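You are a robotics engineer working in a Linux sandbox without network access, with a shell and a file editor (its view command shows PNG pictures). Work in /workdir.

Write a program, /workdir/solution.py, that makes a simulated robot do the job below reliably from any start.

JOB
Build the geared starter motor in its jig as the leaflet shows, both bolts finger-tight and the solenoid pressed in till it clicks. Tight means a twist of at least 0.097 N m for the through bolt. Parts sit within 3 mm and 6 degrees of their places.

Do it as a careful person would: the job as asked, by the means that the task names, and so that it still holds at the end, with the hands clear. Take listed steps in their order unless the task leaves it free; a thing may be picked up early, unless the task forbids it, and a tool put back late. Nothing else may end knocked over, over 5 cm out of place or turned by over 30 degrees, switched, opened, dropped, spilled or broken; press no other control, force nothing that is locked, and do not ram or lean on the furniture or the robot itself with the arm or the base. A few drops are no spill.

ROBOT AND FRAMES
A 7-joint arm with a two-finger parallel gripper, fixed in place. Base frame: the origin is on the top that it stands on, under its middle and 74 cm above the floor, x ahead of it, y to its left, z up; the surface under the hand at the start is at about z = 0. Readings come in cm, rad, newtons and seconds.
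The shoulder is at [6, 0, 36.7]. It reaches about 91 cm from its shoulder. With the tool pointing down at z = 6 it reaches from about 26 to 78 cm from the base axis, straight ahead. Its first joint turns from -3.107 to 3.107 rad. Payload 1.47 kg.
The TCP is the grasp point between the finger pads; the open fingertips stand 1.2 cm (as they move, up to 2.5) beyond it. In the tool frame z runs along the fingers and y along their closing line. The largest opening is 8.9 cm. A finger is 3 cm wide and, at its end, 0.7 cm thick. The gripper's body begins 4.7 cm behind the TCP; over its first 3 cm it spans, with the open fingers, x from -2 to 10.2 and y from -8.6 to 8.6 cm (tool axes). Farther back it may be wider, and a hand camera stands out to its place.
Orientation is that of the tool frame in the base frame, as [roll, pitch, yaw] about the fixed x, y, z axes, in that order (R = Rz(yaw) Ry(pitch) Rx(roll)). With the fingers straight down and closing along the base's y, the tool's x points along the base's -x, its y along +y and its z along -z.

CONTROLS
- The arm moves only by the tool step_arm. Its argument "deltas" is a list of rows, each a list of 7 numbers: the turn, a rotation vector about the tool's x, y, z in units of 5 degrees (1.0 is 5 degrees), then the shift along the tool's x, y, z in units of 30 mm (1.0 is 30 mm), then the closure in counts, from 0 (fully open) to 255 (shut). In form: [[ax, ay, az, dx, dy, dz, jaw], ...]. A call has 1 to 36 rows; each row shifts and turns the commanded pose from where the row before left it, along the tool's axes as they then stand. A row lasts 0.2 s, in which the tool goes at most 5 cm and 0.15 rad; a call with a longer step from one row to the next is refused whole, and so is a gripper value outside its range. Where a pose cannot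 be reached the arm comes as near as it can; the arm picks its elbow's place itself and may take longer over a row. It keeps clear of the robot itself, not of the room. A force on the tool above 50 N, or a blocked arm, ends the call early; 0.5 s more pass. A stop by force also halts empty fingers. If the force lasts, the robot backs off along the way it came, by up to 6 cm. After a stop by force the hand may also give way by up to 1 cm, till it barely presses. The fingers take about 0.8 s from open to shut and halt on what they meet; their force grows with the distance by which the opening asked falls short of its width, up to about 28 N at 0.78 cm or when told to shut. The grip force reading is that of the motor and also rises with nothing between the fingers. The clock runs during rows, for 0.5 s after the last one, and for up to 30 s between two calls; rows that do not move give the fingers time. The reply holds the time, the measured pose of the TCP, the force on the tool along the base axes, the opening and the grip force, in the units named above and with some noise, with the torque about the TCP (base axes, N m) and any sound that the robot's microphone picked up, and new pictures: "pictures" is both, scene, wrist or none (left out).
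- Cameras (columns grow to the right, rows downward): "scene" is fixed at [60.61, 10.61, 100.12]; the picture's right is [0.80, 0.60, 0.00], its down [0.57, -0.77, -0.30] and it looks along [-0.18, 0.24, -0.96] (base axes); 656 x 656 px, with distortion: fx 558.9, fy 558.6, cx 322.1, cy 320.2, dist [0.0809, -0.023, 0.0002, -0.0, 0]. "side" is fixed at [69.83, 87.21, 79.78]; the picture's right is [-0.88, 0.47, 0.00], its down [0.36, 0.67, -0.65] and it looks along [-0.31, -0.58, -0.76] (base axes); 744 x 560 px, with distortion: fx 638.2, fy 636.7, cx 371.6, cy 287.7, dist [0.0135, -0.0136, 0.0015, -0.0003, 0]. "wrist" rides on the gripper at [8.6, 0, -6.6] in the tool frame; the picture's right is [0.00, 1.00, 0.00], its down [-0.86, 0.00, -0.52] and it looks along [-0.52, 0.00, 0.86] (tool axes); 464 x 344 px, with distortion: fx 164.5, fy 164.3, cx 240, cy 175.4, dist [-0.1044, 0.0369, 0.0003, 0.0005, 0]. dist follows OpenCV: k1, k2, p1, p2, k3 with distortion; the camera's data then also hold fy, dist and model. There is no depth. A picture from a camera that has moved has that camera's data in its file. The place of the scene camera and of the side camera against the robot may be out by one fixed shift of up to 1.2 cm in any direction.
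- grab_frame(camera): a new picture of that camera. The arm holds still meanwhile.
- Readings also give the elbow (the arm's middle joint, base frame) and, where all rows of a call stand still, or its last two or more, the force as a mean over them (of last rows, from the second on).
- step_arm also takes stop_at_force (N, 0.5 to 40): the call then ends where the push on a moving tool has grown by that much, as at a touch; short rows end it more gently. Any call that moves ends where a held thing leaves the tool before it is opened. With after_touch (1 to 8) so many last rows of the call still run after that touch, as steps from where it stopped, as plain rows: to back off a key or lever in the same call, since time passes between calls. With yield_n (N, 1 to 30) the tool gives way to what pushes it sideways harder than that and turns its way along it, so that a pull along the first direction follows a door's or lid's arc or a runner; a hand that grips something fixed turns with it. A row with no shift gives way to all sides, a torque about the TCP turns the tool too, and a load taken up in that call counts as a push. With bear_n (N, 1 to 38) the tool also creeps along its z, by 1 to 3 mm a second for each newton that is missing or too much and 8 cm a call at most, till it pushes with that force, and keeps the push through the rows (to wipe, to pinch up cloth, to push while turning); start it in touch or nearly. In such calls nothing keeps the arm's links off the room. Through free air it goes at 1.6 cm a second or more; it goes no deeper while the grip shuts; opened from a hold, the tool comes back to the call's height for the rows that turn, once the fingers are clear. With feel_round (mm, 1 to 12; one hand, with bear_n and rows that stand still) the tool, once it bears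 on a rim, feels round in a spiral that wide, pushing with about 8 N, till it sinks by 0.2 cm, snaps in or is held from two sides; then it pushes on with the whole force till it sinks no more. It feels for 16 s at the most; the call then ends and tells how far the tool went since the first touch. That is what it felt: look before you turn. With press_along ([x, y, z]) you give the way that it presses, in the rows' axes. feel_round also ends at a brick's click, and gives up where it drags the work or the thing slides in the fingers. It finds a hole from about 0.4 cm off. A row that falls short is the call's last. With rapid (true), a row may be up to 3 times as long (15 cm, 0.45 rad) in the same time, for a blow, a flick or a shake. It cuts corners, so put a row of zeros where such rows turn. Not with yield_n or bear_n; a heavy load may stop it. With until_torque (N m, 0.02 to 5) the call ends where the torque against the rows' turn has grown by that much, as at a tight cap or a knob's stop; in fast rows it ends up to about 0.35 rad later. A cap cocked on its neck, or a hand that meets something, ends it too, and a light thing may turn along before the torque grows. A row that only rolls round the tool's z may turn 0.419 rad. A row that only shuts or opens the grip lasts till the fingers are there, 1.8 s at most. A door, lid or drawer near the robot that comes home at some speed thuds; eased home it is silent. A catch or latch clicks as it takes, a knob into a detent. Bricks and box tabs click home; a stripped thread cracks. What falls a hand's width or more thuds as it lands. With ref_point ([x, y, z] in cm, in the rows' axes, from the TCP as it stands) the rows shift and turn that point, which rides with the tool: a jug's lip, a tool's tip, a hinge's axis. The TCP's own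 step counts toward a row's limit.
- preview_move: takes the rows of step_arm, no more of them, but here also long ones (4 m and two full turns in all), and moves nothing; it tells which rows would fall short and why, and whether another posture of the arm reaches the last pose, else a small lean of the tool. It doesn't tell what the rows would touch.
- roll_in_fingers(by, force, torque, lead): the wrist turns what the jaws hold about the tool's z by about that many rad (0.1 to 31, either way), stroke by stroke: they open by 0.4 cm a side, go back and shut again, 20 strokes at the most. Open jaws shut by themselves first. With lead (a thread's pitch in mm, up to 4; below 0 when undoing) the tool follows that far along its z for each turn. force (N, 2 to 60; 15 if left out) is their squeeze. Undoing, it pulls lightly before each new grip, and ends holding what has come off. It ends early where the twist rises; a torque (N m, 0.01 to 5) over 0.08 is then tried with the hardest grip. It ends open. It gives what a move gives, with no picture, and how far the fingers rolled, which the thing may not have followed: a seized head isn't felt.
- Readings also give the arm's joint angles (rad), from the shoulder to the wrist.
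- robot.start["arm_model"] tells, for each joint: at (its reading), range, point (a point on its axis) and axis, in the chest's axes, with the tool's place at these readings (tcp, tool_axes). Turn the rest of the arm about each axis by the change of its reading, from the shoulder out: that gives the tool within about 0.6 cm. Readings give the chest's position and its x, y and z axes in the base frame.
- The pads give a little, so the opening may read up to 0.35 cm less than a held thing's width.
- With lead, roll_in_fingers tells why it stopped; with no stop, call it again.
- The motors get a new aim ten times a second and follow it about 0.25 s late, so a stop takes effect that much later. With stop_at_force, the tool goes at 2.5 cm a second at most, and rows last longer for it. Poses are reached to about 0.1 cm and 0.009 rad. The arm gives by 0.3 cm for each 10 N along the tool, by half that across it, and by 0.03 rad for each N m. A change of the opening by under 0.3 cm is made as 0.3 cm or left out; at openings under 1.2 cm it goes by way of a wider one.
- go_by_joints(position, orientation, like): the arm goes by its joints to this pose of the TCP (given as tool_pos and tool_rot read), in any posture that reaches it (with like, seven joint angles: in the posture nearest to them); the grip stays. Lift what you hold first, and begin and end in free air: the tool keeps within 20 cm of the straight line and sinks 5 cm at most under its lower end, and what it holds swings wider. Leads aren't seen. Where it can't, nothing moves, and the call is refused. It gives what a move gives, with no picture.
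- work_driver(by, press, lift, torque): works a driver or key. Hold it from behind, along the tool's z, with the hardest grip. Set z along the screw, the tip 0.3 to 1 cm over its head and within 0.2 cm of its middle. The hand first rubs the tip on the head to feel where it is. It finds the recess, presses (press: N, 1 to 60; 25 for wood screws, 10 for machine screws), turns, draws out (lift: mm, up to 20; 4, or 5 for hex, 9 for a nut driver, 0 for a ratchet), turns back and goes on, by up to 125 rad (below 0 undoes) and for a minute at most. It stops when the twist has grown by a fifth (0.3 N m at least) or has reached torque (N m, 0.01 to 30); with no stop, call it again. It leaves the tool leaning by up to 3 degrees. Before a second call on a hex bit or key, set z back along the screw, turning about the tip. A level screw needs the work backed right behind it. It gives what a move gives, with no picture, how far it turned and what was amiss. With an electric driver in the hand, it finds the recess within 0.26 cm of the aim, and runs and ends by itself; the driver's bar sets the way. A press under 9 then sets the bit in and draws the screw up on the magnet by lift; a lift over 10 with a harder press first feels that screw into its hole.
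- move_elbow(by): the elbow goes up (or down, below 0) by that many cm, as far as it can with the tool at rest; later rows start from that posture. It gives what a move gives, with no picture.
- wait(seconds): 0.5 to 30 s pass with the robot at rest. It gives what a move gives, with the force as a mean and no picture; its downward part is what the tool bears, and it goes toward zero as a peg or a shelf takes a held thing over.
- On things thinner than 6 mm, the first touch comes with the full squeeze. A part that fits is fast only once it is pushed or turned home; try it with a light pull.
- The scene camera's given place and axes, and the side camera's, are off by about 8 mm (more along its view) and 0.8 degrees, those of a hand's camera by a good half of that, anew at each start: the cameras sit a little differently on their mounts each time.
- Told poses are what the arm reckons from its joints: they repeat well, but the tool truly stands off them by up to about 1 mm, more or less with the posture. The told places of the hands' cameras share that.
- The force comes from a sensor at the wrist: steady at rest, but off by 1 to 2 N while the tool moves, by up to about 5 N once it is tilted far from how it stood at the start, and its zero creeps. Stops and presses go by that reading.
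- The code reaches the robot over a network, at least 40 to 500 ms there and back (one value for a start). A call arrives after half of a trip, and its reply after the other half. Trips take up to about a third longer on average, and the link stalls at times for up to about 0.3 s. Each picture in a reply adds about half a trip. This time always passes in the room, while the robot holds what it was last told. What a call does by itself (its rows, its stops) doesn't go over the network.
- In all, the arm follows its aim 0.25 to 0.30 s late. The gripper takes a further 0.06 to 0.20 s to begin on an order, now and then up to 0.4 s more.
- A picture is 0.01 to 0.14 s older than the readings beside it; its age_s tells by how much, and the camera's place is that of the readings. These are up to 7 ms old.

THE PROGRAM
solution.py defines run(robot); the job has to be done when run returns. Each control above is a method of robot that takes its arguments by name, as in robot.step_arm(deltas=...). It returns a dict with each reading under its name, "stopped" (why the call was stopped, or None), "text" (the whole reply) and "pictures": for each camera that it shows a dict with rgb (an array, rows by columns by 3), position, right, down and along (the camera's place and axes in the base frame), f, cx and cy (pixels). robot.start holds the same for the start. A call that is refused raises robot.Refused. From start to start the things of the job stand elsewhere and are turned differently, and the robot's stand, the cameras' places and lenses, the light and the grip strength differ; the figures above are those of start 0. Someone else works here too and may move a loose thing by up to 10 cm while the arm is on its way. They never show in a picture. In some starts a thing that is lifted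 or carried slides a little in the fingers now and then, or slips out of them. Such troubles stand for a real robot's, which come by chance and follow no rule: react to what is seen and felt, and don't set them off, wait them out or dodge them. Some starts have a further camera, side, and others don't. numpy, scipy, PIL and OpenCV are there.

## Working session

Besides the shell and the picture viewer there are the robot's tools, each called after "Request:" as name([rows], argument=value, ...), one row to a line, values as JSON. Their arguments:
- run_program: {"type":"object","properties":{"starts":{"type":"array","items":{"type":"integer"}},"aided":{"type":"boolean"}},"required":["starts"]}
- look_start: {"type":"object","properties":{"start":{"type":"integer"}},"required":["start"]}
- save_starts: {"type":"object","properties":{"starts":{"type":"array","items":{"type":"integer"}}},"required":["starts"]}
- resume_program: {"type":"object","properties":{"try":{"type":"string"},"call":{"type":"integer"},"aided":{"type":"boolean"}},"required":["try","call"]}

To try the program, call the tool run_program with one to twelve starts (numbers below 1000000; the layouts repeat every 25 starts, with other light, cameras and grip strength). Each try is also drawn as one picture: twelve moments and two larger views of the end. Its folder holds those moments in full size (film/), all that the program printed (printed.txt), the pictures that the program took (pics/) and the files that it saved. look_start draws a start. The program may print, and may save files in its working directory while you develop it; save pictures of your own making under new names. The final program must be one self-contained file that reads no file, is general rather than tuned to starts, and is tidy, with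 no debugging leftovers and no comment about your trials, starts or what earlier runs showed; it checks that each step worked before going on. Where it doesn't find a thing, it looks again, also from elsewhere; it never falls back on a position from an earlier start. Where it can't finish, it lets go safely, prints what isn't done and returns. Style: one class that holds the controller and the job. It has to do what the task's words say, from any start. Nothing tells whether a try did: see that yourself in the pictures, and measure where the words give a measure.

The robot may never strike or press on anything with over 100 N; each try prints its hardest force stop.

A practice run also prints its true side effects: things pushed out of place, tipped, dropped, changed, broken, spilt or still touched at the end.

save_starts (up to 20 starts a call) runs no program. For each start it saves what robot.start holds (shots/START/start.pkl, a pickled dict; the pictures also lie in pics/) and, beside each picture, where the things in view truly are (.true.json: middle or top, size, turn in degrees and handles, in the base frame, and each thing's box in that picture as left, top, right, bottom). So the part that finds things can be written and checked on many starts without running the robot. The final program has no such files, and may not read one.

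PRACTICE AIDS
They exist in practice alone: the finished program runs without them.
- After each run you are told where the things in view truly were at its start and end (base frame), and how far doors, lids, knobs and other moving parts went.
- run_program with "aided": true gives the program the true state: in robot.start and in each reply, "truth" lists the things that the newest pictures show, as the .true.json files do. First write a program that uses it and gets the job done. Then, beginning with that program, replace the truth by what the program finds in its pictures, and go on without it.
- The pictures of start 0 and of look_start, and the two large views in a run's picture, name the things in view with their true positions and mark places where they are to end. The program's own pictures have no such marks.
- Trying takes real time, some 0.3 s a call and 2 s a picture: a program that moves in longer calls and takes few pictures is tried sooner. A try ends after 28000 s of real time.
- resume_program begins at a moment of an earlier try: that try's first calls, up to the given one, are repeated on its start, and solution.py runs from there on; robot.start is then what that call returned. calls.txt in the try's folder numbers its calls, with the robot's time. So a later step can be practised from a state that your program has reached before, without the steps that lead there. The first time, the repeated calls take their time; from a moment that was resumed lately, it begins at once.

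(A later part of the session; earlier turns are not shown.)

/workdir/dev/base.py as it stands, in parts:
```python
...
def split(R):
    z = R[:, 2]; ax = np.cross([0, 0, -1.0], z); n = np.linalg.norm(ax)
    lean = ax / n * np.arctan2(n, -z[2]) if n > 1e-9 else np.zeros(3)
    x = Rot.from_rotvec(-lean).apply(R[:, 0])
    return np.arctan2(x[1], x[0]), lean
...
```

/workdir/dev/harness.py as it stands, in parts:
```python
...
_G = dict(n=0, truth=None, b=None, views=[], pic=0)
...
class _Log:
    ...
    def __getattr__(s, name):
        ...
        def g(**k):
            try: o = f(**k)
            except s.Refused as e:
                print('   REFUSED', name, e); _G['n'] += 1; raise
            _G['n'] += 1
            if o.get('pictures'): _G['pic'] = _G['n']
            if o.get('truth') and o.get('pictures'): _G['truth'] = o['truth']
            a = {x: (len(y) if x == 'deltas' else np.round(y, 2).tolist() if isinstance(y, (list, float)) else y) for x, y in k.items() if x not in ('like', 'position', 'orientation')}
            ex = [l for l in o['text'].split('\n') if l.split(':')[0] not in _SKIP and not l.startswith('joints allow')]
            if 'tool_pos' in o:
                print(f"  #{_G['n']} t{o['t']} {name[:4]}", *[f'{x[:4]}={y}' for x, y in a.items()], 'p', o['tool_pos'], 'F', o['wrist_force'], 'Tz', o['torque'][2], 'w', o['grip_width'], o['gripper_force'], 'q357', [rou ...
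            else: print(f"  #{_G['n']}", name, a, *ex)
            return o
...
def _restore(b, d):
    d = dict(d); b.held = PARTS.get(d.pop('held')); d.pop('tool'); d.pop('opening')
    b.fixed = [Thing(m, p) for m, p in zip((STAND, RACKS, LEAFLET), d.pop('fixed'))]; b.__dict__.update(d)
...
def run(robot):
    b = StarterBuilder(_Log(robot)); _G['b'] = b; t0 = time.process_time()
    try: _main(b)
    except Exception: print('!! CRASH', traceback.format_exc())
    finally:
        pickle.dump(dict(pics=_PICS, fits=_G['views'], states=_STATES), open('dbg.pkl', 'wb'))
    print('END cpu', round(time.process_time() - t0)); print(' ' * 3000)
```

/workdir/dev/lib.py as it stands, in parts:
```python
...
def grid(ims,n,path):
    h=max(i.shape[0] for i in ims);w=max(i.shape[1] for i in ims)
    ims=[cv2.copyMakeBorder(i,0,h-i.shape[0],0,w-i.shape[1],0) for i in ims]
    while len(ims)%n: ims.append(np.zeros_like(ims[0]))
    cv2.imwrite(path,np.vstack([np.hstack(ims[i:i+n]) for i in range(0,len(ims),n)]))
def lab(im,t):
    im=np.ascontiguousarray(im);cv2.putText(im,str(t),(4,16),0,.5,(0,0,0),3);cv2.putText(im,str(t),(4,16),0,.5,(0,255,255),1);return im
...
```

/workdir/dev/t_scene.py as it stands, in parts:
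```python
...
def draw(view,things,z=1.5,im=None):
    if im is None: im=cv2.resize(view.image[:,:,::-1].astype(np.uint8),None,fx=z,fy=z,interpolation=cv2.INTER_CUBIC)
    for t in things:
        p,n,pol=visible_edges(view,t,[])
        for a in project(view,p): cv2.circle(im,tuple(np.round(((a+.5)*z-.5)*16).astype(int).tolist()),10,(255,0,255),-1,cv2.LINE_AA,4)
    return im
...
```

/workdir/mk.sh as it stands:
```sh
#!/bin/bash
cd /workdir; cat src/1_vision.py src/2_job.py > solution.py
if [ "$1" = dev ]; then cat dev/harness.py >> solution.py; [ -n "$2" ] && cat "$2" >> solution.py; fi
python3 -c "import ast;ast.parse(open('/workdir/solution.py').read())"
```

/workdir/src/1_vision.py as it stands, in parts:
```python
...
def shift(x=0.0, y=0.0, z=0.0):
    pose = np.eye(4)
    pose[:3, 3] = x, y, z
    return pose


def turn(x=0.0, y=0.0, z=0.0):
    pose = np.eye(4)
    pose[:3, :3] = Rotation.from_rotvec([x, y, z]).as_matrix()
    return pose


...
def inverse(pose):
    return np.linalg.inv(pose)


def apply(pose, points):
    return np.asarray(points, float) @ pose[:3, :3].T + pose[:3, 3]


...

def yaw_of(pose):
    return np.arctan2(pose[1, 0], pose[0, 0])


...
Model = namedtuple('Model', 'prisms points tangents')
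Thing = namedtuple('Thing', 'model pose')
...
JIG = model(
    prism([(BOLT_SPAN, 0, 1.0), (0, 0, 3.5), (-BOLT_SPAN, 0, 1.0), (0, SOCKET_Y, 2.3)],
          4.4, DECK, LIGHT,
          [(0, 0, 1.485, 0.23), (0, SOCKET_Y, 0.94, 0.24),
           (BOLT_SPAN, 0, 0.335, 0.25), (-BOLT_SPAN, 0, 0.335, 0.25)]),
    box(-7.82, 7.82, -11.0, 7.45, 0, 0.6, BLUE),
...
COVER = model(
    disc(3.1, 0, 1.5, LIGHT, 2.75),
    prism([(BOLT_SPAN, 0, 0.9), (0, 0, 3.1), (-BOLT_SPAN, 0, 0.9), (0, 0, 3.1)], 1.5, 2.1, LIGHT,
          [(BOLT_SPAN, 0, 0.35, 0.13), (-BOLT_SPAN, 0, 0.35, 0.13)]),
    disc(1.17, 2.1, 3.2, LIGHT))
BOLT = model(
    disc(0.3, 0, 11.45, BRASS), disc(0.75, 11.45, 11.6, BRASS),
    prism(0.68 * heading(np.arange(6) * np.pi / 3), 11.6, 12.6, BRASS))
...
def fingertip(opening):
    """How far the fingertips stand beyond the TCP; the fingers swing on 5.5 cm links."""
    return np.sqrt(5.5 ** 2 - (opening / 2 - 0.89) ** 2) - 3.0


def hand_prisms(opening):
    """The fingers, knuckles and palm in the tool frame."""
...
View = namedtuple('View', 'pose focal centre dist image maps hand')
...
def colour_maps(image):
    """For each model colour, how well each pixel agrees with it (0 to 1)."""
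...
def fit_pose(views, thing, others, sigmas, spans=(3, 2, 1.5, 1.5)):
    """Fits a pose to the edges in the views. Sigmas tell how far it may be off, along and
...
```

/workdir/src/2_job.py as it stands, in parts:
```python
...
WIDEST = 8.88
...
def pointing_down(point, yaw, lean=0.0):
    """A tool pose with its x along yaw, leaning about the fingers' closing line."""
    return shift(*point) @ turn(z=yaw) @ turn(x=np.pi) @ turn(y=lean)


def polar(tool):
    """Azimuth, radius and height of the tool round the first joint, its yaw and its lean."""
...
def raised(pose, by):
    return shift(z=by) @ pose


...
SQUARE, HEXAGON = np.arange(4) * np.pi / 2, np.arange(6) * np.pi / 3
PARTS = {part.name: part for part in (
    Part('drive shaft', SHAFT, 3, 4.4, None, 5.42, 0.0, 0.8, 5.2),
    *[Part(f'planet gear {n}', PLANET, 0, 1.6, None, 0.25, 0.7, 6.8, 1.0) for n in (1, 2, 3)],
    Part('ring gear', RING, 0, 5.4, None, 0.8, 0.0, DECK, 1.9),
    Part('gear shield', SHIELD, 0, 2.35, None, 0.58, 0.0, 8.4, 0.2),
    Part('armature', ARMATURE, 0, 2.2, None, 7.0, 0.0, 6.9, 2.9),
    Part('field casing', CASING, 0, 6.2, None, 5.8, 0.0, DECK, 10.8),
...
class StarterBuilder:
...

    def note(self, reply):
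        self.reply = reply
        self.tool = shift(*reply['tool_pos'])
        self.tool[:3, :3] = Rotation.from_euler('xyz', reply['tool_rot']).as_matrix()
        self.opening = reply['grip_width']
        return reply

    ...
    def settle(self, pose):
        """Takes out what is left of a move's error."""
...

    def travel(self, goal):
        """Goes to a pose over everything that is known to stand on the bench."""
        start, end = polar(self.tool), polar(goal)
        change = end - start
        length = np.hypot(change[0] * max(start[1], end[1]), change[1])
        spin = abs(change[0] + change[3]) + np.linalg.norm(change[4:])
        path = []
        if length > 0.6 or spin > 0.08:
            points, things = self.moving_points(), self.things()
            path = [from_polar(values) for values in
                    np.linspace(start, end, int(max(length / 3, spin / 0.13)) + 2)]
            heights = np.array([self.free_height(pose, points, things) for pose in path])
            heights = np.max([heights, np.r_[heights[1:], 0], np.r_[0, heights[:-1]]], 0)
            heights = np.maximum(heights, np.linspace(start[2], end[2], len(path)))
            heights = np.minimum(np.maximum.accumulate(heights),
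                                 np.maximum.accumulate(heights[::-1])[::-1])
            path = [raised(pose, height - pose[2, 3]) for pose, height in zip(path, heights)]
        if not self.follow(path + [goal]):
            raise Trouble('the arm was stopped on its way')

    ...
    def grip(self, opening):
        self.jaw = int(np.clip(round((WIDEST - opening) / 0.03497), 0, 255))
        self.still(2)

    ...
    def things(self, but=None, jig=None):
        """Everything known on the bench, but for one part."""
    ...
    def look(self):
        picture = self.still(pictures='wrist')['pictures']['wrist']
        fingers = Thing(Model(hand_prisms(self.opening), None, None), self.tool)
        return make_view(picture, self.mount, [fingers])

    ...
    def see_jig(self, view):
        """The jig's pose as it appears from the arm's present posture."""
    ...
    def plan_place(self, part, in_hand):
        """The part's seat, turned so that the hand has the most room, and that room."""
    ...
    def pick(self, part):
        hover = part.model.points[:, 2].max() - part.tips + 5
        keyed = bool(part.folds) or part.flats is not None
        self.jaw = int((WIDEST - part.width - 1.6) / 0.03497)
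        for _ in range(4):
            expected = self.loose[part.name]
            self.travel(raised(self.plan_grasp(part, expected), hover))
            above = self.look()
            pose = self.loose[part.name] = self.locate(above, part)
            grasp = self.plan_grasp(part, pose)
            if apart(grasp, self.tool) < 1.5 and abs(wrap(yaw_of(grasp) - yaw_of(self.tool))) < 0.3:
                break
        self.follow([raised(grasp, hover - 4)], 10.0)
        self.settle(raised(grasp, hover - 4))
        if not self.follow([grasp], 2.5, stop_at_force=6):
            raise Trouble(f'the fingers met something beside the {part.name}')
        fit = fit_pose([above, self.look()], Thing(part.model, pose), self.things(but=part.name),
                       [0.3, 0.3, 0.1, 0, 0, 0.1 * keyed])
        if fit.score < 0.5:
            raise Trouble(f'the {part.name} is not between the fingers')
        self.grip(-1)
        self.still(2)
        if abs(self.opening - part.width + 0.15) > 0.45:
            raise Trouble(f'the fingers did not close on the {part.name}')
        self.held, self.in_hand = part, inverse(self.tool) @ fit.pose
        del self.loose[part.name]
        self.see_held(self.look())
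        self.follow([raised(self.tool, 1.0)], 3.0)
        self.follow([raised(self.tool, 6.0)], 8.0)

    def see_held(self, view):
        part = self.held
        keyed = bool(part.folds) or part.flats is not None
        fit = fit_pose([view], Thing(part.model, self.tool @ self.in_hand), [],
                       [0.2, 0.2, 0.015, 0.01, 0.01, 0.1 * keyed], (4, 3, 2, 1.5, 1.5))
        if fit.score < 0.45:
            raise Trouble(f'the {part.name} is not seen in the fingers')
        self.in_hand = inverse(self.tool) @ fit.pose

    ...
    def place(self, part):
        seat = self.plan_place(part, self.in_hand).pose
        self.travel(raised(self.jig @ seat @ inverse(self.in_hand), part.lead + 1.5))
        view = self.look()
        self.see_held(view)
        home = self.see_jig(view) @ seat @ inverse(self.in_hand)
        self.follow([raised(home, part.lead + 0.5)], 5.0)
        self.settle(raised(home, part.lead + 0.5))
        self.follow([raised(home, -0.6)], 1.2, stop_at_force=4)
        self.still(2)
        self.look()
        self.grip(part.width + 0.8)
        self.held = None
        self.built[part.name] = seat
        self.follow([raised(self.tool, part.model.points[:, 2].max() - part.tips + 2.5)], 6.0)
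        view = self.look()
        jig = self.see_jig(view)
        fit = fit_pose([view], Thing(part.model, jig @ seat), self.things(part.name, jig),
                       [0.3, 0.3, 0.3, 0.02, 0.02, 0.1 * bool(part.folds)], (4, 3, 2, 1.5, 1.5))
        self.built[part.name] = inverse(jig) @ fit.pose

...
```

```bash
cd /workdir; cat runs/009_start7/printed.txt | cut -c1-150 | sed 's/  */ /g'
```

```text
 #1 t381.3 step delt=2 p [43.15, -14.88, 28.63] F [0.2, 0.3, -0.8] Tz -0.01 w 8.84 0.0 q357 [-1.1, -0.4, 0.3]
[0, 0, 0] 1 err [0. 0. 0.] rot [0. 0. 0.] [ 0.787 -0.403 -1.087 2.337 -0.421 1.045 0.251] [2.81, -9.8, 64.59]
[0, 0, 0] 1 err [0. 0. 0.] rot [0. 0. 0.] [ 0.787 -0.403 -1.087 2.337 -0.421 1.045 0.251] [2.81, -9.8, 64.59]
[0, 0, 0] 1 err [0. 0. 0.] rot [0. 0. 0.] [ 0.787 -0.403 -1.087 2.337 -0.421 1.045 0.251] [2.81, -9.8, 64.59]
[0.03, 0, 0] 1 err [-0.03 0. 0. ] rot [0. 0. 0.] [ 0.787 -0.403 -1.087 2.337 -0.421 1.045 0.251] [2.81, -9.8, 64.59]
[0.03, 0, 0] 1 err [ 0.01 0.07 -0.01] rot [ 0. -0. 2.] [ 0.791 -0.401 -1.089 2.337 -0.419 1.044 0.251] [2.81, -9.8, 64.59]
[0.03, 0, 0] 1 err [-0.02 0.07 -0.01] rot [0. 0. 0.] [ 0.791 -0.401 -1.089 2.337 -0.419 1.044 0.251] [2.81, -9.8, 64.59]
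[0.03, 0, 0] 1 err [-0.05 0.07 -0.01] rot [0. 0. 0.] [ 0.791 -0.401 -1.089 2.337 -0.419 1.044 0.251] [2.81, -9.8, 64.59]
[0.03, 0, 0] 1 err [-0. -0.02 0. ] rot [ 0. -0. 2.] [ 0.794 -0.398 -1.093 2.334 -0.415 1.044 0.248] [2.9, -9.81, 64.69]
[0.03, 0, 0] 1 err [ 0.02 0.05 -0.02] rot [ 0. -0. 2.] [ 0.796 -0.394 -1.094 2.332 -0.414 1.042 0.25 ] [3.02, -9.7, 64.7]
[0.03, 0, 0] 1 err [-0.01 0.05 -0.02] rot [0. 0. 0.] [ 0.796 -0.394 -1.094 2.332 -0.414 1.042 0.25 ] [3.02, -9.7, 64.7]
[0.03, 0, 0] 1 err [-0.04 0.05 -0.02] rot [ 0. -0. 2.] [ 0.796 -0.394 -1.094 2.332 -0.414 1.042 0.25 ] [3.02, -9.7, 64.7]
[-0.03, 0, 0] 1 err [-0.01 0.05 -0.02] rot [ 0. -0. 2.] [ 0.796 -0.394 -1.094 2.332 -0.414 1.042 0.25 ] [3.02, -9.7, 64.7]
[-0.03, 0, 0] 1 err [ 0.02 0.05 -0.02] rot [ 0. -0. 2.] [ 0.796 -0.394 -1.094 2.332 -0.414 1.042 0.25 ] [3.02, -9.7, 64.7]
[-0.03, 0, 0] 1 err [ 0.05 0.05 -0.02] rot [ 0. -0. 2.] [ 0.796 -0.394 -1.094 2.332 -0.414 1.042 0.25 ] [3.02, -9.7, 64.7]
[-0.03, 0, 0] 1 err [-0.03 -0.04 -0.02] rot [ 0. -0. 2.] [ 0.792 -0.396 -1.093 2.334 -0.415 1.044 0.248] [2.9, -9.81, 64.7]
[-0.03, 0, 0] 1 err [-0.05 0. 0. ] rot [0. 0. 0.] [ 0.791 -0.4 -1.089 2.335 -0.417 1.045 0.25 ] [2.9, -9.8, 64.59]
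[-0.03, 0, 0] 1 err [0.01 0. 0.03] rot [0. 0. 0.] [ 0.791 -0.4 -1.089 2.335 -0.417 1.045 0.25 ] [2.9, -9.8, 64.59]
[-0.03, 0, 0] 1 err [0.03 0. 0.02] rot [ 0. -0. 2.] [ 0.791 -0.4 -1.089 2.335 -0.417 1.045 0.25 ] [2.9, -9.8, 64.59]
[-0.03, 0, 0] 1 err [-0.05 0.03 0.01] rot [ 0. -0. 2.] [ 0.784 -0.405 -1.084 2.339 -0.421 1.045 0.253] [2.7, -9.8, 64.61]
[0, 0, -0.2] 1 err [-0.05 0.03 -0.02] rot [ 0. -0. 2.] [ 0.787 -0.401 -1.089 2.342 -0.419 1.038 0.251] [2.79, -9.81, 64.59]
[0, 0, -0.2] 1 err [ 0. 0.03 -0.01] rot [ 0. -0. 2.] [ 0.791 -0.396 -1.094 2.346 -0.417 1.031 0.248] [2.89, -9.69, 64.69]
[0, 0, -0.2] 1 err [-0.04 0.03 0.06] rot [ 0. -0. 2.] [ 0.791 -0.394 -1.096 2.347 -0.417 1.028 0.248] [3.01, -9.7, 64.7]
[0, 0, -0.2] 1 err [-0.02 0.03 0.02] rot [ 0. -0. 2.] [ 0.792 -0.389 -1.101 2.353 -0.415 1.019 0.246] [3.1, -9.61, 64.68]
[0, 0, -0.2] 1 err [-0.05 0.02 -0. ] rot [-2. 1. 2.] [ 0.794 -0.384 -1.107 2.356 -0.415 1.011 0.244] [3.2, -9.61, 64.71]
[0, 0, -0.2] 1 err [-0.06 0.01 -0.01] rot [0. 1. 2.] [ 0.798 -0.38 -1.112 2.36 -0.414 1.004 0.243] [3.29, -9.49, 64.79]
[0, 0, -0.2] 1 err [-0.05 0.02 0.07] rot [0. 1. 2.] [ 0.798 -0.379 -1.114 2.361 -0.412 1. 0.243] [3.29, -9.49, 64.79]
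[0, 0, -0.2] 1 err [-0.05 0.03 0.05] rot [0. 1. 0.] [ 0.801 -0.374 -1.121 2.365 -0.41 0.991 0.239] [3.5, -9.41, 64.81]
[0, 0, 0] 5 err [-0.03 0.03 0.07] rot [0. 1. 2.] [ 0.801 -0.374 -1.121 2.365 -0.41 0.991 0.239] [3.4, -9.41, 64.82]
[0, 0, 0] 5 err [-0.03 0.03 0.07] rot [0. 1. 2.] [ 0.801 -0.374 -1.121 2.365 -0.41 0.991 0.239] [3.4, -9.41, 64.82]
[0, 0, 0] 5 err [-0.03 0.03 0.07] rot [0. 1. 2.] [ 0.801 -0.374 -1.121 2.365 -0.41 0.991 0.239] [3.4, -9.41, 64.82]
[0, 0, 2] 2 err [-0.06 0.01 0.05] rot [-0. -1. -0.] [ 0.791 -0.422 -1.082 2.332 -0.433 1.063 0.264] [2.4, -10.21, 64.38]
[0, 0, -2] 10 err [0. 0.03 0.08] rot [-3. 1. 2.] [ 0.813 -0.38 -1.129 2.363 -0.419 0.995 0.246] [3.41, -9.59, 64.68]
[0, 0, 2] 2 err [0.02 0. 0.09] rot [-1. -1. 0.] [ 0.784 -0.412 -1.077 2.33 -0.422 1.059 0.255] [2.59, -9.89, 64.5]
[0, 0, -2] 10 err [ 0. -0.02 0.03] rot [-1. 0. 0.] [ 0.805 -0.372 -1.124 2.363 -0.41 0.991 0.239] [3.5, -9.4, 64.82]
[0, 0, 2] 2 err [-0.04 0.05 0.02] rot [-1. -1. 2.] [ 0.792 -0.422 -1.084 2.332 -0.435 1.063 0.265] [2.4, -10.2, 64.38]
[0, 0, -2] 10 err [-0.02 0.02 0.07] rot [-2. 2. 2.] [ 0.815 -0.382 -1.131 2.363 -0.422 0.995 0.248] [3.42, -9.69, 64.72]
[0, 0, 2] 2 err [-0.03 0.01 0.07] rot [-1. -1. 0.] [ 0.784 -0.415 -1.077 2.332 -0.426 1.061 0.258] [2.5, -10.0, 64.5]
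[0, 0, -2] 10 err [-0.06 0.05 -0.01] rot [-2. 1. 0.] [ 0.805 -0.375 -1.122 2.367 -0.414 0.991 0.243] [3.4, -9.5, 64.82]
[0, 0, 2] 2 err [-0.03 0.02 0.03] rot [-1. -1. 0.] [ 0.775 -0.407 -1.072 2.332 -0.417 1.056 0.251] [2.59, -9.8, 64.59]
[0, 0, -2] 10 err [-0.01 0.03 0.05] rot [-2. 1. 2.] [ 0.815 -0.38 -1.133 2.363 -0.421 0.995 0.248] [3.4, -9.7, 64.69]
END cpu 0
 
```

```bash
cd /workdir
cat > dev/mkres.py <<'E'
import sys,pickle,base64
d=pickle.load(open(f'/workdir/runs/{sys.argv[1]}/dbg.pkl','rb'));n=int(sys.argv[2])
s=d['states'].get(n) or d['pics'][n]['state']
print('import base64\n_ST=pickle.loads(base64.b64decode(%r))'%base64.b64encode(pickle.dumps(s)))
E
python3 - <<'E'
s=open('src/2_job.py').read()
a=s.index("    def note(self, reply):");b=s.index("    def travel(self, goal):")
s=s[:a]+'''    def note(self, reply, aim=None):
        """Takes in a reply. Rows count from the pose last asked for, which the arm only meets
        to within its joints' steps, so that pose is kept up from the rows and the readings."""
        self.reply = reply
        self.tool = shift(*reply['tool_pos'])
        self.tool[:3, :3] = Rotation.from_euler('xyz', reply['tool_rot']).as_matrix()
        self.opening = reply['grip_width']
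        if aim is None or np.linalg.norm(self.tool[:3, 3] - aim[:3, 3]) > 0.25:
            self.aim, self.free_moves = self.tool, 0
        elif aim is not self.aim:
            self.free_moves += 1
            self.aim = between(aim, self.tool, max(1 / self.free_moves, 0.25))
        return reply

    def still(self, count=1, **options):
        reply = self.robot.step_arm(deltas=[[0, 0, 0, 0, 0, 0, self.jaw]] * count, **options)
        return self.note(reply, None if 'bear_n' in options else self.aim)

    def follow(self, path, speed=18.0, **options):
        """Goes through the poses in straight lines. Returns whether it got to the end."""
        poses = [self.aim]
        for pose in path:
            last = poses[-1]
            count = int(max(np.linalg.norm(pose[:3, 3] - last[:3, 3]) / (0.2 * speed),
                            np.linalg.norm(spin_of(inverse(last) @ pose)) / 0.14)) + 1
            poses += [between(last, pose, (i + 1) / count) for i in range(count)]
        while len(poses) > 1:
            leg, poses = [self.aim] + poses[1:37], poses[36:]
            steps = [inverse(a) @ b for a, b in zip(leg, leg[1:])]
            rows = [[*(np.degrees(spin_of(step)) / 5).tolist(), *(step[:3, 3] / 3).tolist(), self.jaw]
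                    for step in steps]
            reply = self.robot.step_arm(deltas=rows, **options)
            self.note(reply, None if reply['stopped'] else leg[-1])
            if reply['stopped']:
                return False
        return True

'''+s[b:]
s=s.replace("        self.settle(raised(grasp, hover - 4))\n","").replace("        self.settle(raised(home, part.lead + 0.5))\n","")
s=s.replace("4.4, None, 5.42, 0.0, 0.8, 5.2","4.4, None, 5.42, 0.0, 1.0, 5.0").replace("0.7, 6.8, 1.0)","0.7, 7.0, 1.0)").replace("0.58, 0.0, 8.4, 0.2)","0.58, 0.0, 8.1, 0.3)").replace("7.0, 0.0, 6.9, 2.9)","7.0, 0.0, 7.0, 2.5)")
open('src/2_job.py','w').write(s)
s=open('src/1_vision.py').read()
s=s.replace('''def yaw_of(pose):''','''def spin_of(pose):
    return Rotation.from_matrix(pose[:3, :3]).as_rotvec()


def between(a, b, share):
    return shift(*share * (b[:3, 3] - a[:3, 3])) @ a @ turn(*share * spin_of(inverse(a) @ b))


def yaw_of(pose):''')
open('src/1_vision.py','w').write(s)
s=open('dev/harness.py').read()
s=s.replace("""'q357', [round(o['joint angles'][i], 1) for i in (2, 4, 6)], *ex)""","""'e', round(o['elbow'][2]), *[x.split(': the force on the tool changed by')[0] for x in ex])""").replace("d.pop('tool'); d.pop('opening')","[d.pop(k, 0) for k in ('tool', 'opening', 'aim', 'free_moves')]")
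open('dev/harness.py','w').write(s)
E
python3 dev/mkres.py 008_start7 271 > dev/x.py; cat >> dev/x.py <<'E'
def _main(b):
    _restore(b,_ST)
    part=PARTS['through bolt 1']
    b.pick(part)
    seat = b.plan_place(part, b.in_hand).pose
    b.travel(raised(b.jig @ seat @ inverse(b.in_hand), part.lead + 1.5))
    view = b.look(); b.see_held(view); jig=b.see_jig(view)
    fit_pose([view], Thing(COVER, jig @ b.built['end cover']), b.things('end cover', jig), [0.3, 0.3, 0.03, 0, 0, 0.05])
    home = jig @ seat @ inverse(b.in_hand)
    b.follow([raised(home, part.lead + 0.5)], 5.0)
    b.follow([raised(home, part.lead - 1.0)], 1.2, stop_at_force=3)
    if b.reply['stopped']: return
    b.follow([raised(home, 2.0)], 2.5, stop_at_force=3)
    view = b.look(); b.see_held(view); jig=b.see_jig(view)
    b.follow([raised(home, -0.5)], 1.0, stop_at_force=3)
    b.look()
    for i in range(3):
        b.note(b.robot.roll_in_fingers(by=12.56, force=15, torque=0.15, lead=1.0))
        b.jaw=int((WIDEST-b.opening)/.03497)
        b.look();print([t for t in _G['truth'] if 'bolt' in t['name']])
E
./mk.sh dev dev/x.py
```

```text
(no output)
```

Request:
resume_program(try="008_start7", call=271, aided=true)

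```text
start 7: the program ran to its end; ended at 391 s after 8 calls; force stops 0; side effects: starter bolt is still touched; picture: runs/010_start7/film.png
truly, at the start (base frame, cm): drive shaft middle [39.0, -4.5, 3.5], turned 108.0 degrees; planet gear middle [60.0, -12.6, 0.5], turned 114.0 degrees; planet gear middle [76.6, -17.4, 0.5], turned 141.0 degrees; planet gear middle [57.2, -18.0, 0.5], turned 8.0 degrees; ring gear middle [50.2, 4.7, 1.2], turned -94.0 degrees; gear shield middle [55.0, -6.9, 0.7], turned 88.0 degrees; armature middle [27.4, -6.6, 7.6], turned 135.0 degrees; field casing middle [51.9, -37.1, 4.1], turned 16.0 degrees; brush plate middle [68.5, -16.2, 0.7], turned 70.0 degrees; end cover middle [69.4, -31.0, 1.6], turned 125.0 degrees; through bolt middle [27.4, 6.9, 6.3], turned 135.0 degrees; through bolt middle [22.8, 2.3, 6.3], turned 135.0 degrees; solenoid middle [38.4, 4.5, 7.9], turned 135.0 degrees
truly, at the end (base frame, cm): field casing middle [43.1, -14.8, 10.1], turned 31.0 degrees; brush plate middle [43.2, -14.8, 14.9], turned 45.0 degrees; end cover middle [43.2, -14.9, 16.1], turned 135.0 degrees; through bolt middle [27.4, 6.9, 6.3], turned 135.0 degrees; through bolt middle [22.8, 2.3, 6.3], turned 136.0 degrees; solenoid middle [38.4, 4.5, 7.9], turned 135.0 degrees; scrap tray middle [-1.8, 27.9, 1.8], turned 135.0 degrees; leaflet middle [32.4, -41.5, 13.3], turned 134.0 degrees
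```

```bash
cd /workdir; cat runs/010_start7/printed.txt | cut -c1-600 | sed 's/  */ /g'
```

```text
== pick through bolt 1 after call 0
 grasp [ 0.13 16.465 14.5 0.134 -0.028 0.208 0. ]
 #1 t383.2 step delt=13 p [22.33, 2.13, 20.26] F [0.2, 0.4, -0.7] Tz 0.01 w 2.88 0.0 e 57
 #2 t384.0 step delt=1 pict=wrist p [22.36, 2.13, 20.27] F [0.2, 0.4, -0.7] Tz 0.0 w 2.88 0.0 e 57
 fit through bolt 0.87 [ 22.88 2.25 0. 0. 0. -162.85] d [ 0.06 -0.01 0. ] truth [22.8, 2.3, 6.3] foot 0.0 yaw 135.0 tilt 0
 grasp [ 0.127 16.527 14.5 0.172 -0.036 0.206 0. ]
 #3 t385.2 step delt=2 p [22.37, 2.08, 16.39] F [0.3, 0.3, -0.5] Tz 0.0 w 2.88 0.1 e 60
 #4 t386.6 step delt=4 stop=6 p [22.4, 2.11, 14.51] F [-0.1, 0.3, -0.7] Tz 0.01 w 2.88 0.1 e 61
 #5 t387.4 step delt=1 pict=wrist p [22.39, 2.11, 14.51] F [0.3, 0.4, -0.6] Tz 0.01 w 2.88 0.0 e 61
 fit through bolt 0.84 [ 22.88 2.27 -0. 0. 0. -163.71] d [-0. 0.02 -0. ] truth [22.8, 2.3, 6.3] foot 0.0 yaw 135.0 tilt 0
 #6 t388.9 step delt=2 p [22.38, 2.11, 14.51] F [0.2, 0.4, -0.4] Tz 0.01 w 1.2 27.7 e 61
 #7 t389.9 step delt=2 p [22.38, 2.11, 14.51] F [0.2, 0.5, -0.3] Tz 0.01 w 1.2 27.8 e 61
 #8 t390.7 step delt=1 pict=wrist p [22.38, 2.11, 14.51] F [0.1, 0.5, -0.3] Tz 0.02 w 1.2 27.2 e 61
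 fit through bolt 0.44 [ 22.89 2.28 -0. 0.07 0.07 -163.22] d [0.01 0.01 0. ] truth [22.8, 2.3, 6.3] foot 0.0 yaw 136.0 tilt 0
!! TROUBLE in see_held : the through bolt 1 is not seen in the fingers
!! CRASH Traceback (most recent call last):
 File "solution.py", line 1091, in run
 try: _main(b)
 ~~~~~^^^
 File "solution.py", line 1101, in _main
 b.pick(part)
 ~~~~~~^^^^^^
 File "solution.py", line 1047, in g
 try: r = f(s, *a, **k)
 ~^^^^^^^^^^^^
 File "solution.py", line 964, in pick
 self.see_held(self.look())
 ~~~~~~~~~~~~~^^^^^^^^^^^^^
 File "solution.py", line 1047, in g
 try: r = f(s, *a, **k)
 ~^^^^^^^^^^^^
 File "solution.py", line 974, in see_held
 raise Trouble(f'the {part.name} is not seen in the fingers')
<run_path>.Trouble: the through bolt 1 is not seen in the fingers

END cpu 1
 
```

```bash
cd /workdir && sed -i 's/Thing(part.model, self.tool @ self.in_hand), \[\],/Thing(part.model, self.tool @ self.in_hand), self.things(),/' src/2_job.py && sed -i "s/print('!! CRASH', traceback.format_exc())/print('!! CRASH', *[l for l in traceback.format_exc().split('\\\\n') if '^^' not in l and '~~' not in l][-8:], sep='\\\\n')/" dev/harness.py && grep -n CRASH dev/harness.py && ./mk.sh dev dev/x.py
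cat > dev/show.py <<'E'
# show.py RUN call [call ...]  (env Z zoom, C cols, O=0 no overlay, CROP=x0,y0,x1,y1) -> dev/a.png
import os
from t_scene import *
exec(open('/workdir/src/2_job.py').read())
def load(run):
    return pickle.load(open(glob.glob(f'/workdir/runs/{run}*/dbg.pkl')[0],'rb'))
def getview(d,n):
    p=d['pics'][n];im=cv2.imdecode(p['png'],1).astype(np.float32);s=p['state']
    hand=[Thing(Model(hand_prisms(s['opening']),None,None),s['tool'])] if p['wrist'] else []
    return View(p['pose'],p['focal'],p['centre'],p['dist'],im,colour_maps(im),hand)
MOD={p.name.rstrip(' 123'):p.model for p in PARTS.values()};MOD['jig']=JIG
if __name__=='__main__':
    ims=[];Z=float(os.environ.get('Z',1.3))
    for a in sys.argv[1:]:
        if a.startswith('0') or a.startswith('r'): run=a.lstrip('r');d=load(run);continue
        n=int(a);v=getview(d,n)
        th=[Thing(MOD[m],p) for k,m,p,s in d['fits'] if k==n and m in MOD and s>.25] if os.environ.get('O','1')=='1' else []
        im=draw(v,th,Z)
        if 'CROP' in os.environ:
            x0,y0,x1,y1=[int(float(x)*Z) for x in os.environ['CROP'].split(',')];im=np.ascontiguousarray(im[y0:y1,x0:x1])
        ims.append(lab(im,f'{run}#{n}'))
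    h=max(i.shape[0] for i in ims);w=max(i.shape[1] for i in ims)
    ims=[cv2.copyMakeBorder(i,0,h-i.shape[0],0,w-i.shape[1],cv2.BORDER_CONSTANT) for i in ims]
    grid(ims,int(os.environ.get('C',2)),'/workdir/dev/a.png')
E
```

```text
84:    except Exception: print('!! CRASH', *[l for l in traceback.format_exc().split('\n') if '^^' not in l and '~~' not in l][-8:], sep='\n')
```

Request:
resume_program(try="008_start7", call=271, aided=true)

```text
start 7: the program ran to its end; ended at 489 s after 24 calls; force stops 0; side effects: starter bolt is still touched; picture: runs/011_start7/film.png
truly, at the start (base frame, cm): drive shaft middle [39.0, -4.5, 3.5], turned 108.0 degrees; planet gear middle [60.0, -12.6, 0.5], turned 114.0 degrees; planet gear middle [76.6, -17.4, 0.5], turned 141.0 degrees; planet gear middle [57.2, -18.0, 0.5], turned 8.0 degrees; ring gear middle [50.2, 4.7, 1.2], turned -94.0 degrees; gear shield middle [55.0, -6.9, 0.7], turned 88.0 degrees; armature middle [27.4, -6.6, 7.6], turned 135.0 degrees; field casing middle [51.9, -37.1, 4.1], turned 16.0 degrees; brush plate middle [68.5, -16.2, 0.7], turned 70.0 degrees; end cover middle [69.4, -31.0, 1.6], turned 125.0 degrees; through bolt middle [27.4, 6.9, 6.3], turned 135.0 degrees; through bolt middle [22.8, 2.3, 6.3], turned 135.0 degrees; solenoid middle [38.4, 4.5, 7.9], turned 135.0 degrees
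truly, at the end (base frame, cm): field casing middle [43.2, -14.8, 10.1], turned 31.0 degrees; brush plate middle [43.0, -14.7, 14.9], turned 44.0 degrees; end cover middle [43.1, -14.8, 16.1], turned 135.0 degrees; through bolt middle [27.4, 6.9, 6.3], turned 135.0 degrees; through bolt middle [40.3, -12.0, 11.7], turned -38.0 degrees; solenoid middle [38.4, 4.5, 7.9], turned 135.0 degrees; leaflet middle [32.4, -41.5, 13.3], turned 134.0 degrees
```

```bash
cd /workdir; cat runs/011_start7/printed.txt | cut -c1-600 | sed 's/  */ /g' | tail -n +14
```

```text
 fit through bolt 0.82 [ 22.9 2.26 -0.03 -0.21 -0.02 -163.93] d [0.03 0. 0. ] truth [22.8, 2.3, 6.3] foot 0.0 yaw 138.0 tilt 0
 in hand [ 3.51 -0.09 -14.15 -0.41 -11.93 178.48]
 #9 t391.7 step delt=2 p [22.42, 2.19, 15.6] F [0.3, 0.6, -1.0] Tz 0.01 w 1.2 27.7 e 60
 #10 t393.1 step delt=4 p [22.42, 2.18, 21.64] F [0.0, 0.6, -1.0] Tz 0.01 w 1.2 28.5 e 56
 #11 t396.2 step delt=12 p [39.84, -11.97, 32.68] F [0.0, 0.3, -0.5] Tz 0.0 w 1.2 27.8 e 65
 #12 t397.0 step delt=1 pict=wrist p [39.83, -11.95, 32.66] F [0.0, 0.6, -0.7] Tz 0.02 w 1.2 28.1 e 65
 fit through bolt 0.67 [ 40.38 -12.14 18.09 -0.32 -0.18 164.85] d [ 0.03 -0.06 0. ] truth [40.3, -12.0, 24.4] foot 18.1 yaw 107.0 tilt 0
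 in hand [ 3.56 -0.14 -14.14 -0.59 -12.11 178.15]
 fit jig 0.96 [ 43.06 -14.94 0.09 0. 0. 135.14] d [-0.08 -0.11 0.09] 
 fit end cover 0.96 [ 43.18 -14.95 14.57 0. 0. -45.36] d [ 0.13 -0.01 -0.02] truth [43.2, -14.9, 16.1] foot 14.5 yaw 135.0 tilt 0
 #13 t397.9 step delt=1 p [39.72, -11.98, 31.79] F [0.3, 0.4, -0.7] Tz 0.01 w 1.2 27.8 e 65
 #14 t399.9 step delt=7 stop=3 p [39.77, -11.99, 30.2] F [0.1, 0.4, -0.5] Tz 0.02 w 1.2 27.3 e 65
 #15 t404.1 step delt=18 stop=3 p [39.73, -12.08, 21.59] F [0.0, 0.7, -0.7] Tz 0.02 w 1.2 27.9 e 66
 #16 t404.9 step delt=1 pict=wrist p [39.74, -12.07, 21.61] F [-0.1, 0.4, -1.0] Tz 0.0 w 1.2 28.5 e 66
 fit through bolt 0.68 [ 40.17 -12.12 7.04 0.04 0.21 165.33] d [-0.02 0.05 0. ] truth [40.2, -12.1, 13.4] foot 7.0 yaw 107.0 tilt 0
 in hand [ 3.53 -0.1 -14.14 -0.6 -12.11 178.11]
 fit jig 0.95 [ 43.1 -14.9 0.06 0. 0. 135.14] d [-0.03 -0.07 0.06] 
 #17 t407.4 step delt=13 stop=3 p [39.72, -11.92, 20.13] F [0.5, 0.5, -0.6] Tz 0.0 w 1.2 27.6 e 66 stopped in row 9
 #18 t408.2 step delt=1 pict=wrist p [39.72, -11.92, 20.13] F [-0.1, 3.9, 0.6] Tz 0.05 w 1.2 27.8 e 66
 #19 t467.2 roll by=12.56 forc=15 torq=0.15 lead=1.0 p [40.71, -12.12, 19.97] F [-0.4, 0.5, -1.0] Tz 0.01 w 1.91 0.1 e 66 fingers rolled: 12.566 strokes: 8
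 #20 t468.0 step delt=1 pict=wrist p [40.72, -12.12, 19.97] F [-0.2, 0.6, -0.9] Tz 0.02 w 1.91 0.1 e 66
[{'name': 'through bolt', 'centre': [27.4, 6.9, 6.3], 'size': [1.5, 1.5, 12.6], 'yaw': 135.0, 'tilt': 0, 'foot_top_z': [0.0, 12.6]}, {'name': 'through bolt', 'centre': [40.3, -12.0, 11.7], 'size': [1.5, 1.5, 12.6], 'yaw': 48.0, 'tilt': 0, 'foot_top_z': [5.4, 18.0]}]
 #21 t484.8 roll by=12.56 forc=15 torq=0.15 lead=1.0 p [41.01, -12.19, 20.42] F [-0.3, 0.6, -0.6] Tz 0.01 w 0.0 22.2 e 66 fingers rolled: 1.082 strokes: 2 stopped: the grip shut on nothing
 #22 t485.6 step delt=1 pict=wrist p [41.01, -12.19, 20.42] F [-0.2, 0.6, -0.6] Tz 0.01 w 0.0 22.6 e 66
[{'name': 'through bolt', 'centre': [27.4, 6.9, 6.3], 'size': [1.5, 1.5, 12.6], 'yaw': 135.0, 'tilt': 0, 'foot_top_z': [0.0, 12.6]}, {'name': 'through bolt', 'centre': [40.3, -12.0, 11.7], 'size': [1.5, 1.5, 12.6], 'yaw': -38.0, 'tilt': 0, 'foot_top_z': [5.4, 18.0]}]
 #23 t487.8 roll by=12.56 forc=15 torq=0.15 lead=1.0 p [41.01, -12.19, 20.42] F [0.0, 0.6, -0.4] Tz 0.01 w 0.0 22.2 e 66 fingers rolled: 0.0 strokes: 0 stopped: the jaws are shut, and hold nothing
 #24 t488.6 step delt=1 pict=wrist p [41.01, -12.19, 20.42] F [-0.3, 0.7, -0.5] Tz 0.01 w 0.0 22.9 e 66
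[{'name': 'through bolt', 'centre': [27.4, 6.9, 6.3], 'size': [1.5, 1.5, 12.6], 'yaw': 135.0, 'tilt': 0, 'foot_top_z': [0.0, 12.6]}, {'name': 'through bolt', 'centre': [40.3, -12.0, 11.7], 'size': [1.5, 1.5, 12.6], 'yaw': -38.0, 'tilt': 0, 'foot_top_z': [5.4, 18.0]}]
END cpu 1
 
```

```bash
cd /workdir && python3 dev/mkres.py 011_start7 18 > dev/x.py; cat >> dev/x.py <<'E'
def _main(b):
    _restore(b,_ST)
    part=PARTS['through bolt 1']
    b.built[part.name]=inverse(b.jig)@b.tool@b.in_hand;b.held=None
    b.grip(2.6)
    b.follow([raised(b.tool,2.5)],5)
    v=b.look();jig=b.see_jig(v)
    f=fit_pose([v],Thing(BOLT,jig@b.built[part.name]),b.things(part.name,jig),[.2,.2,.2,.01,.01,.2]).pose
    head=apply(f,(0,0,part.tips+.1))
    g=min((pointing_down(head,yaw_of(f)+a)@shift(z=-fingertip(1.2)) for a in HEXAGON),key=lambda g:abs(polar(g)[3]))
    b.follow([raised(g,2)],5);b.follow([g],2.5,stop_at_force=5)
    v=b.look();fit_pose([v],Thing(BOLT,f),b.things(part.name,jig),[.2,.2,.2,.01,.01,.2])
    print([t for t in _G['truth'] if 'bolt' in t['name']][-1])
    for i in range(5):
        o=b.note(b.robot.roll_in_fingers(by=9.42, force=15, torque=0.15, lead=1.0))
        print(o['joint angles'],[k for k in o], o['stopped'])
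        b.jaw=int((WIDEST-b.opening)/.03497)
        b.look();print([t for t in _G['truth'] if 'bolt' in t['name']][-1])
        if o['stopped']: break
E
./mk.sh dev dev/x.py; tail -5 runs/011_start7/calls.txt
```

```text
291 468.0 s step_arm
292 484.8 s roll_in_fingers
293 485.6 s step_arm
294 487.8 s roll_in_fingers
295 488.6 s step_arm
```

Request:
resume_program(try="011_start7", call=289, aided=true)

```text
start 7: the program ran to its end; ended at 585 s after 16 calls; force stops 0; side effects: none; picture: runs/012_start7/film.png
truly, at the start (base frame, cm): drive shaft middle [39.0, -4.5, 3.5], turned 108.0 degrees; planet gear middle [60.0, -12.6, 0.5], turned 114.0 degrees; planet gear middle [76.6, -17.4, 0.5], turned 141.0 degrees; planet gear middle [57.2, -18.0, 0.5], turned 8.0 degrees; ring gear middle [50.2, 4.7, 1.2], turned -94.0 degrees; gear shield middle [55.0, -6.9, 0.7], turned 88.0 degrees; armature middle [27.4, -6.6, 7.6], turned 135.0 degrees; field casing middle [51.9, -37.1, 4.1], turned 16.0 degrees; brush plate middle [68.5, -16.2, 0.7], turned 70.0 degrees; end cover middle [69.4, -31.0, 1.6], turned 125.0 degrees; through bolt middle [27.4, 6.9, 6.3], turned 135.0 degrees; through bolt middle [22.8, 2.3, 6.3], turned 135.0 degrees; solenoid middle [38.4, 4.5, 7.9], turned 135.0 degrees
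truly, at the end (base frame, cm): field casing middle [43.2, -14.8, 10.1], turned 31.0 degrees; brush plate middle [43.0, -14.8, 14.9], turned 45.0 degrees; end cover middle [43.1, -14.8, 16.2], turned 135.0 degrees; through bolt middle [27.4, 6.9, 6.3], turned 135.0 degrees; through bolt middle [40.3, -12.0, 11.3], turned 74.0 degrees; solenoid middle [38.4, 4.5, 7.9], turned 135.0 degrees; leaflet middle [32.4, -41.5, 13.3], turned 134.0 degrees
```

```bash
cd /workdir; cat runs/012_start7/printed.txt | cut -c1-600 | sed 's/  */ /g'
```

```text
 #1 t409.4 step delt=2 p [39.74, -12.06, 20.13] F [0.5, 0.4, -0.5] Tz 0.0 w 2.6 0.0 e 66
 #2 t410.6 step delt=3 p [39.77, -12.22, 22.64] F [0.0, 0.2, -0.3] Tz -0.01 w 2.6 0.0 e 66
 #3 t411.4 step delt=1 pict=wrist p [39.77, -12.21, 22.63] F [0.1, 0.3, -0.3] Tz -0.01 w 2.6 0.1 e 66
 fit jig 0.95 [ 43.09 -14.91 0.05 0. 0. 135.15] d [-0.04 -0.08 0.05] 
 fit through bolt 0.65 [ 40.19 -11.97 5.6 0.09 0.27 156.25] d [ 0.08 0.1 -0.02] truth [40.3, -12.0, 11.9] foot 5.6 yaw 107.0 tilt 0
 #4 t412.7 step delt=3 p [40.28, -11.95, 22.0] F [-0.2, 0.2, -0.5] Tz 0.0 w 2.6 0.0 e 65
 #5 t414.3 step delt=5 stop=5 p [40.22, -12.04, 19.9] F [0.0, 0.4, -0.5] Tz -0.02 w 2.6 0.0 e 65
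 #6 t415.1 step delt=1 pict=wrist p [40.23, -12.04, 19.92] F [0.1, 0.4, -0.4] Tz -0.02 w 2.6 0.1 e 65
 fit through bolt 0.57 [ 40.23 -11.87 5.57 0.09 0.28 157.46] d [ 0.04 0.09 -0.03] truth [40.3, -12.0, 11.9] foot 5.6 yaw 107.0 tilt 0
{'name': 'through bolt', 'centre': [40.3, -12.0, 11.9], 'size': [1.5, 1.5, 12.6], 'yaw': 107.0, 'tilt': 0, 'foot_top_z': [5.6, 18.2]}
 #7 t453.4 roll by=9.42 forc=15 torq=0.15 lead=1.0 p [40.28, -12.0, 19.76] F [-0.1, 0.3, -0.4] Tz 0.0 w 1.89 0.0 e 66 fingers rolled: 9.425 strokes: 5
[0.162, -0.155, -0.511, 2.608, -0.112, 0.667, 0.155] ['stopped', 'text', 't', 'tool_pos', 'tool_rot', 'wrist_force', 'mean force', 'torque', 'grip_width', 'gripper_force', 'joint angles', 'elbow', 'chest position', 'chest axes', 'fingers rolled', 'strokes', 'truth', 'pictures'] None
 #8 t454.2 step delt=1 pict=wrist p [40.28, -12.0, 19.76] F [-0.1, 0.6, -0.8] Tz 0.01 w 1.89 0.1 e 66
{'name': 'through bolt', 'centre': [40.3, -12.0, 11.7], 'size': [1.5, 1.5, 12.6], 'yaw': -83.0, 'tilt': 0, 'foot_top_z': [5.4, 18.0]}
 #9 t492.7 roll by=9.42 forc=15 torq=0.15 lead=1.0 p [40.3, -12.06, 19.49] F [-0.2, 0.8, -0.6] Tz -0.01 w 1.89 0.0 e 66 fingers rolled: 9.425 strokes: 5
[-0.04, -0.134, -0.307, 2.609, -0.045, 0.654, 0.105] ['stopped', 'text', 't', 'tool_pos', 'tool_rot', 'wrist_force', 'mean force', 'torque', 'grip_width', 'gripper_force', 'joint angles', 'elbow', 'chest position', 'chest axes', 'fingers rolled', 'strokes', 'truth', 'pictures'] None
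 #10 t493.5 step delt=1 pict=wrist p [40.3, -12.06, 19.49] F [-0.2, 0.7, -0.5] Tz 0.0 w 1.89 0.0 e 66
{'name': 'through bolt', 'centre': [40.3, -12.0, 11.6], 'size': [1.5, 1.5, 12.6], 'yaw': 96.0, 'tilt': 0, 'foot_top_z': [5.3, 17.9]}
 #11 t531.7 roll by=9.42 forc=15 torq=0.15 lead=1.0 p [40.26, -12.04, 19.4] F [-0.3, 0.7, -0.2] Tz 0.0 w 1.89 0.1 e 66 fingers rolled: 9.425 strokes: 5
[-0.124, -0.126, -0.223, 2.606, -0.014, 0.66, 0.073] ['stopped', 'text', 't', 'tool_pos', 'tool_rot', 'wrist_force', 'mean force', 'torque', 'grip_width', 'gripper_force', 'joint angles', 'elbow', 'chest position', 'chest axes', 'fingers rolled', 'strokes', 'truth', 'pictures'] None
 #12 t532.5 step delt=1 pict=wrist p [40.26, -12.04, 19.4] F [-0.3, 0.7, -0.6] Tz 0.0 w 1.89 0.1 e 66
{'name': 'through bolt', 'centre': [40.3, -12.0, 11.4], 'size': [1.5, 1.5, 12.6], 'yaw': -84.0, 'tilt': 0, 'foot_top_z': [5.1, 17.7]}
 #13 t571.1 roll by=9.42 forc=15 torq=0.15 lead=1.0 p [40.33, -12.08, 19.26] F [-0.3, 0.5, -0.5] Tz -0.01 w 1.89 0.1 e 66 fingers rolled: 9.425 strokes: 5
[-0.159, -0.115, -0.192, 2.599, 0.005, 0.663, 0.049] ['stopped', 'text', 't', 'tool_pos', 'tool_rot', 'wrist_force', 'mean force', 'torque', 'grip_width', 'gripper_force', 'joint angles', 'elbow', 'chest position', 'chest axes', 'fingers rolled', 'strokes', 'truth', 'pictures'] None
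 #14 t571.9 step delt=1 pict=wrist p [40.33, -12.08, 19.26] F [-0.3, 1.0, -0.4] Tz -0.01 w 1.89 0.1 e 66
{'name': 'through bolt', 'centre': [40.3, -12.0, 11.3], 'size': [1.5, 1.5, 12.6], 'yaw': 97.0, 'tilt': 0, 'foot_top_z': [5.0, 17.6]}
 #15 t584.0 roll by=9.42 forc=15 torq=0.15 lead=1.0 p [40.34, -12.09, 19.23] F [-0.5, 0.6, -0.6] Tz 0.0 w 1.89 0.1 e 66 fingers rolled: 0.297 strokes: 2 stopped: the twist at the wrist rose to the torque asked for
[-0.188, -0.113, -0.161, 2.597, 0.003, 0.665, 0.454] ['stopped', 'text', 't', 'tool_pos', 'tool_rot', 'wrist_force', 'mean force', 'torque', 'grip_width', 'gripper_force', 'joint angles', 'elbow', 'chest position', 'chest axes', 'fingers rolled', 'strokes', 'truth', 'pictures'] the twist at the wrist rose to the torque asked for
 #16 t584.8 step delt=1 pict=wrist p [40.34, -12.08, 19.23] F [-0.4, 0.6, -0.3] Tz 0.01 w 1.89 0.1 e 66
{'name': 'through bolt', 'centre': [40.3, -12.0, 11.3], 'size': [1.5, 1.5, 12.6], 'yaw': 74.0, 'tilt': 0, 'foot_top_z': [5.0, 17.6]}
END cpu 0
 
```

```bash
cd /workdir
python3 dev/mkres.py 012_start7 16 > dev/x.py; cat >> dev/x.py <<'E'
def _main(b):
    _restore(b,_ST)
    for tq in (.15,.2,.3):
        o=b.note(b.robot.roll_in_fingers(by=1.5, force=15, torque=tq, lead=1.0))
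        b.jaw=int((WIDEST-b.opening)/.03497)
        b.look();print([t for t in _G['truth'] if 'bolt' in t['name']][-1])
    b.follow([raised(b.tool,4)],5)
    part=PARTS['solenoid']
    b.pick(part)
    seat = b.plan_place(part, b.in_hand).pose
    b.travel(raised(b.jig @ seat @ inverse(b.in_hand), part.lead + 1.5))
    view = b.look(); b.see_held(view); jig=b.see_jig(view)
    home = jig @ seat @ inverse(b.in_hand)
    b.follow([raised(home, part.lead + 0.5)], 5.0)
    b.follow([raised(home, -1)], 1.0, stop_at_force=3)
    b.look();print([t for t in _G['truth'] if 'sole' in t['name']][-1])
    for i in range(12):
        b.follow([raised(b.aim,-.12)],1.0)
        if i%2: b.look();print([t for t in _G['truth'] if 'sole' in t['name']][-1])
        if b.reply['wrist_force'][2]>36: break
    b.grip(5);b.follow([raised(b.tool,5)],5)
    b.look();print([t for t in _G['truth'] if 'sole' in t['name']][-1])
E
./mk.sh dev dev/x.py; tail -1 runs/012_start7/calls.txt
```

```text
305 584.8 s step_arm
```

Request:
resume_program(try="012_start7", call=305, aided=true)

```text
start 7: the program ran to its end; ended at 666 s after 43 calls; force stops 0; side effects: none; picture: runs/013_start7/film.png
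truly, at the start (base frame, cm): drive shaft middle [39.0, -4.5, 3.5], turned 108.0 degrees; planet gear middle [60.0, -12.6, 0.5], turned 114.0 degrees; planet gear middle [76.6, -17.4, 0.5], turned 141.0 degrees; planet gear middle [57.2, -18.0, 0.5], turned 8.0 degrees; ring gear middle [50.2, 4.7, 1.2], turned -94.0 degrees; gear shield middle [55.0, -6.9, 0.7], turned 88.0 degrees; armature middle [27.4, -6.6, 7.6], turned 135.0 degrees; field casing middle [51.9, -37.1, 4.1], turned 16.0 degrees; brush plate middle [68.5, -16.2, 0.7], turned 70.0 degrees; end cover middle [69.4, -31.0, 1.6], turned 125.0 degrees; through bolt middle [27.4, 6.9, 6.3], turned 135.0 degrees; through bolt middle [22.8, 2.3, 6.3], turned 135.0 degrees; solenoid middle [38.4, 4.5, 7.9], turned 135.0 degrees
truly, at the end (base frame, cm): field casing middle [43.2, -14.8, 10.1], turned 31.0 degrees; brush plate middle [43.1, -14.8, 14.9], turned 45.0 degrees; end cover middle [43.1, -14.8, 16.4], turned 135.0 degrees; through bolt middle [27.4, 6.9, 6.3], turned 135.0 degrees; through bolt middle [40.3, -12.0, 11.3], turned 13.0 degrees; solenoid middle [47.1, -10.9, 8.5], turned -45.0 degrees; leaflet middle [32.4, -41.5, 13.3], turned 134.0 degrees
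```

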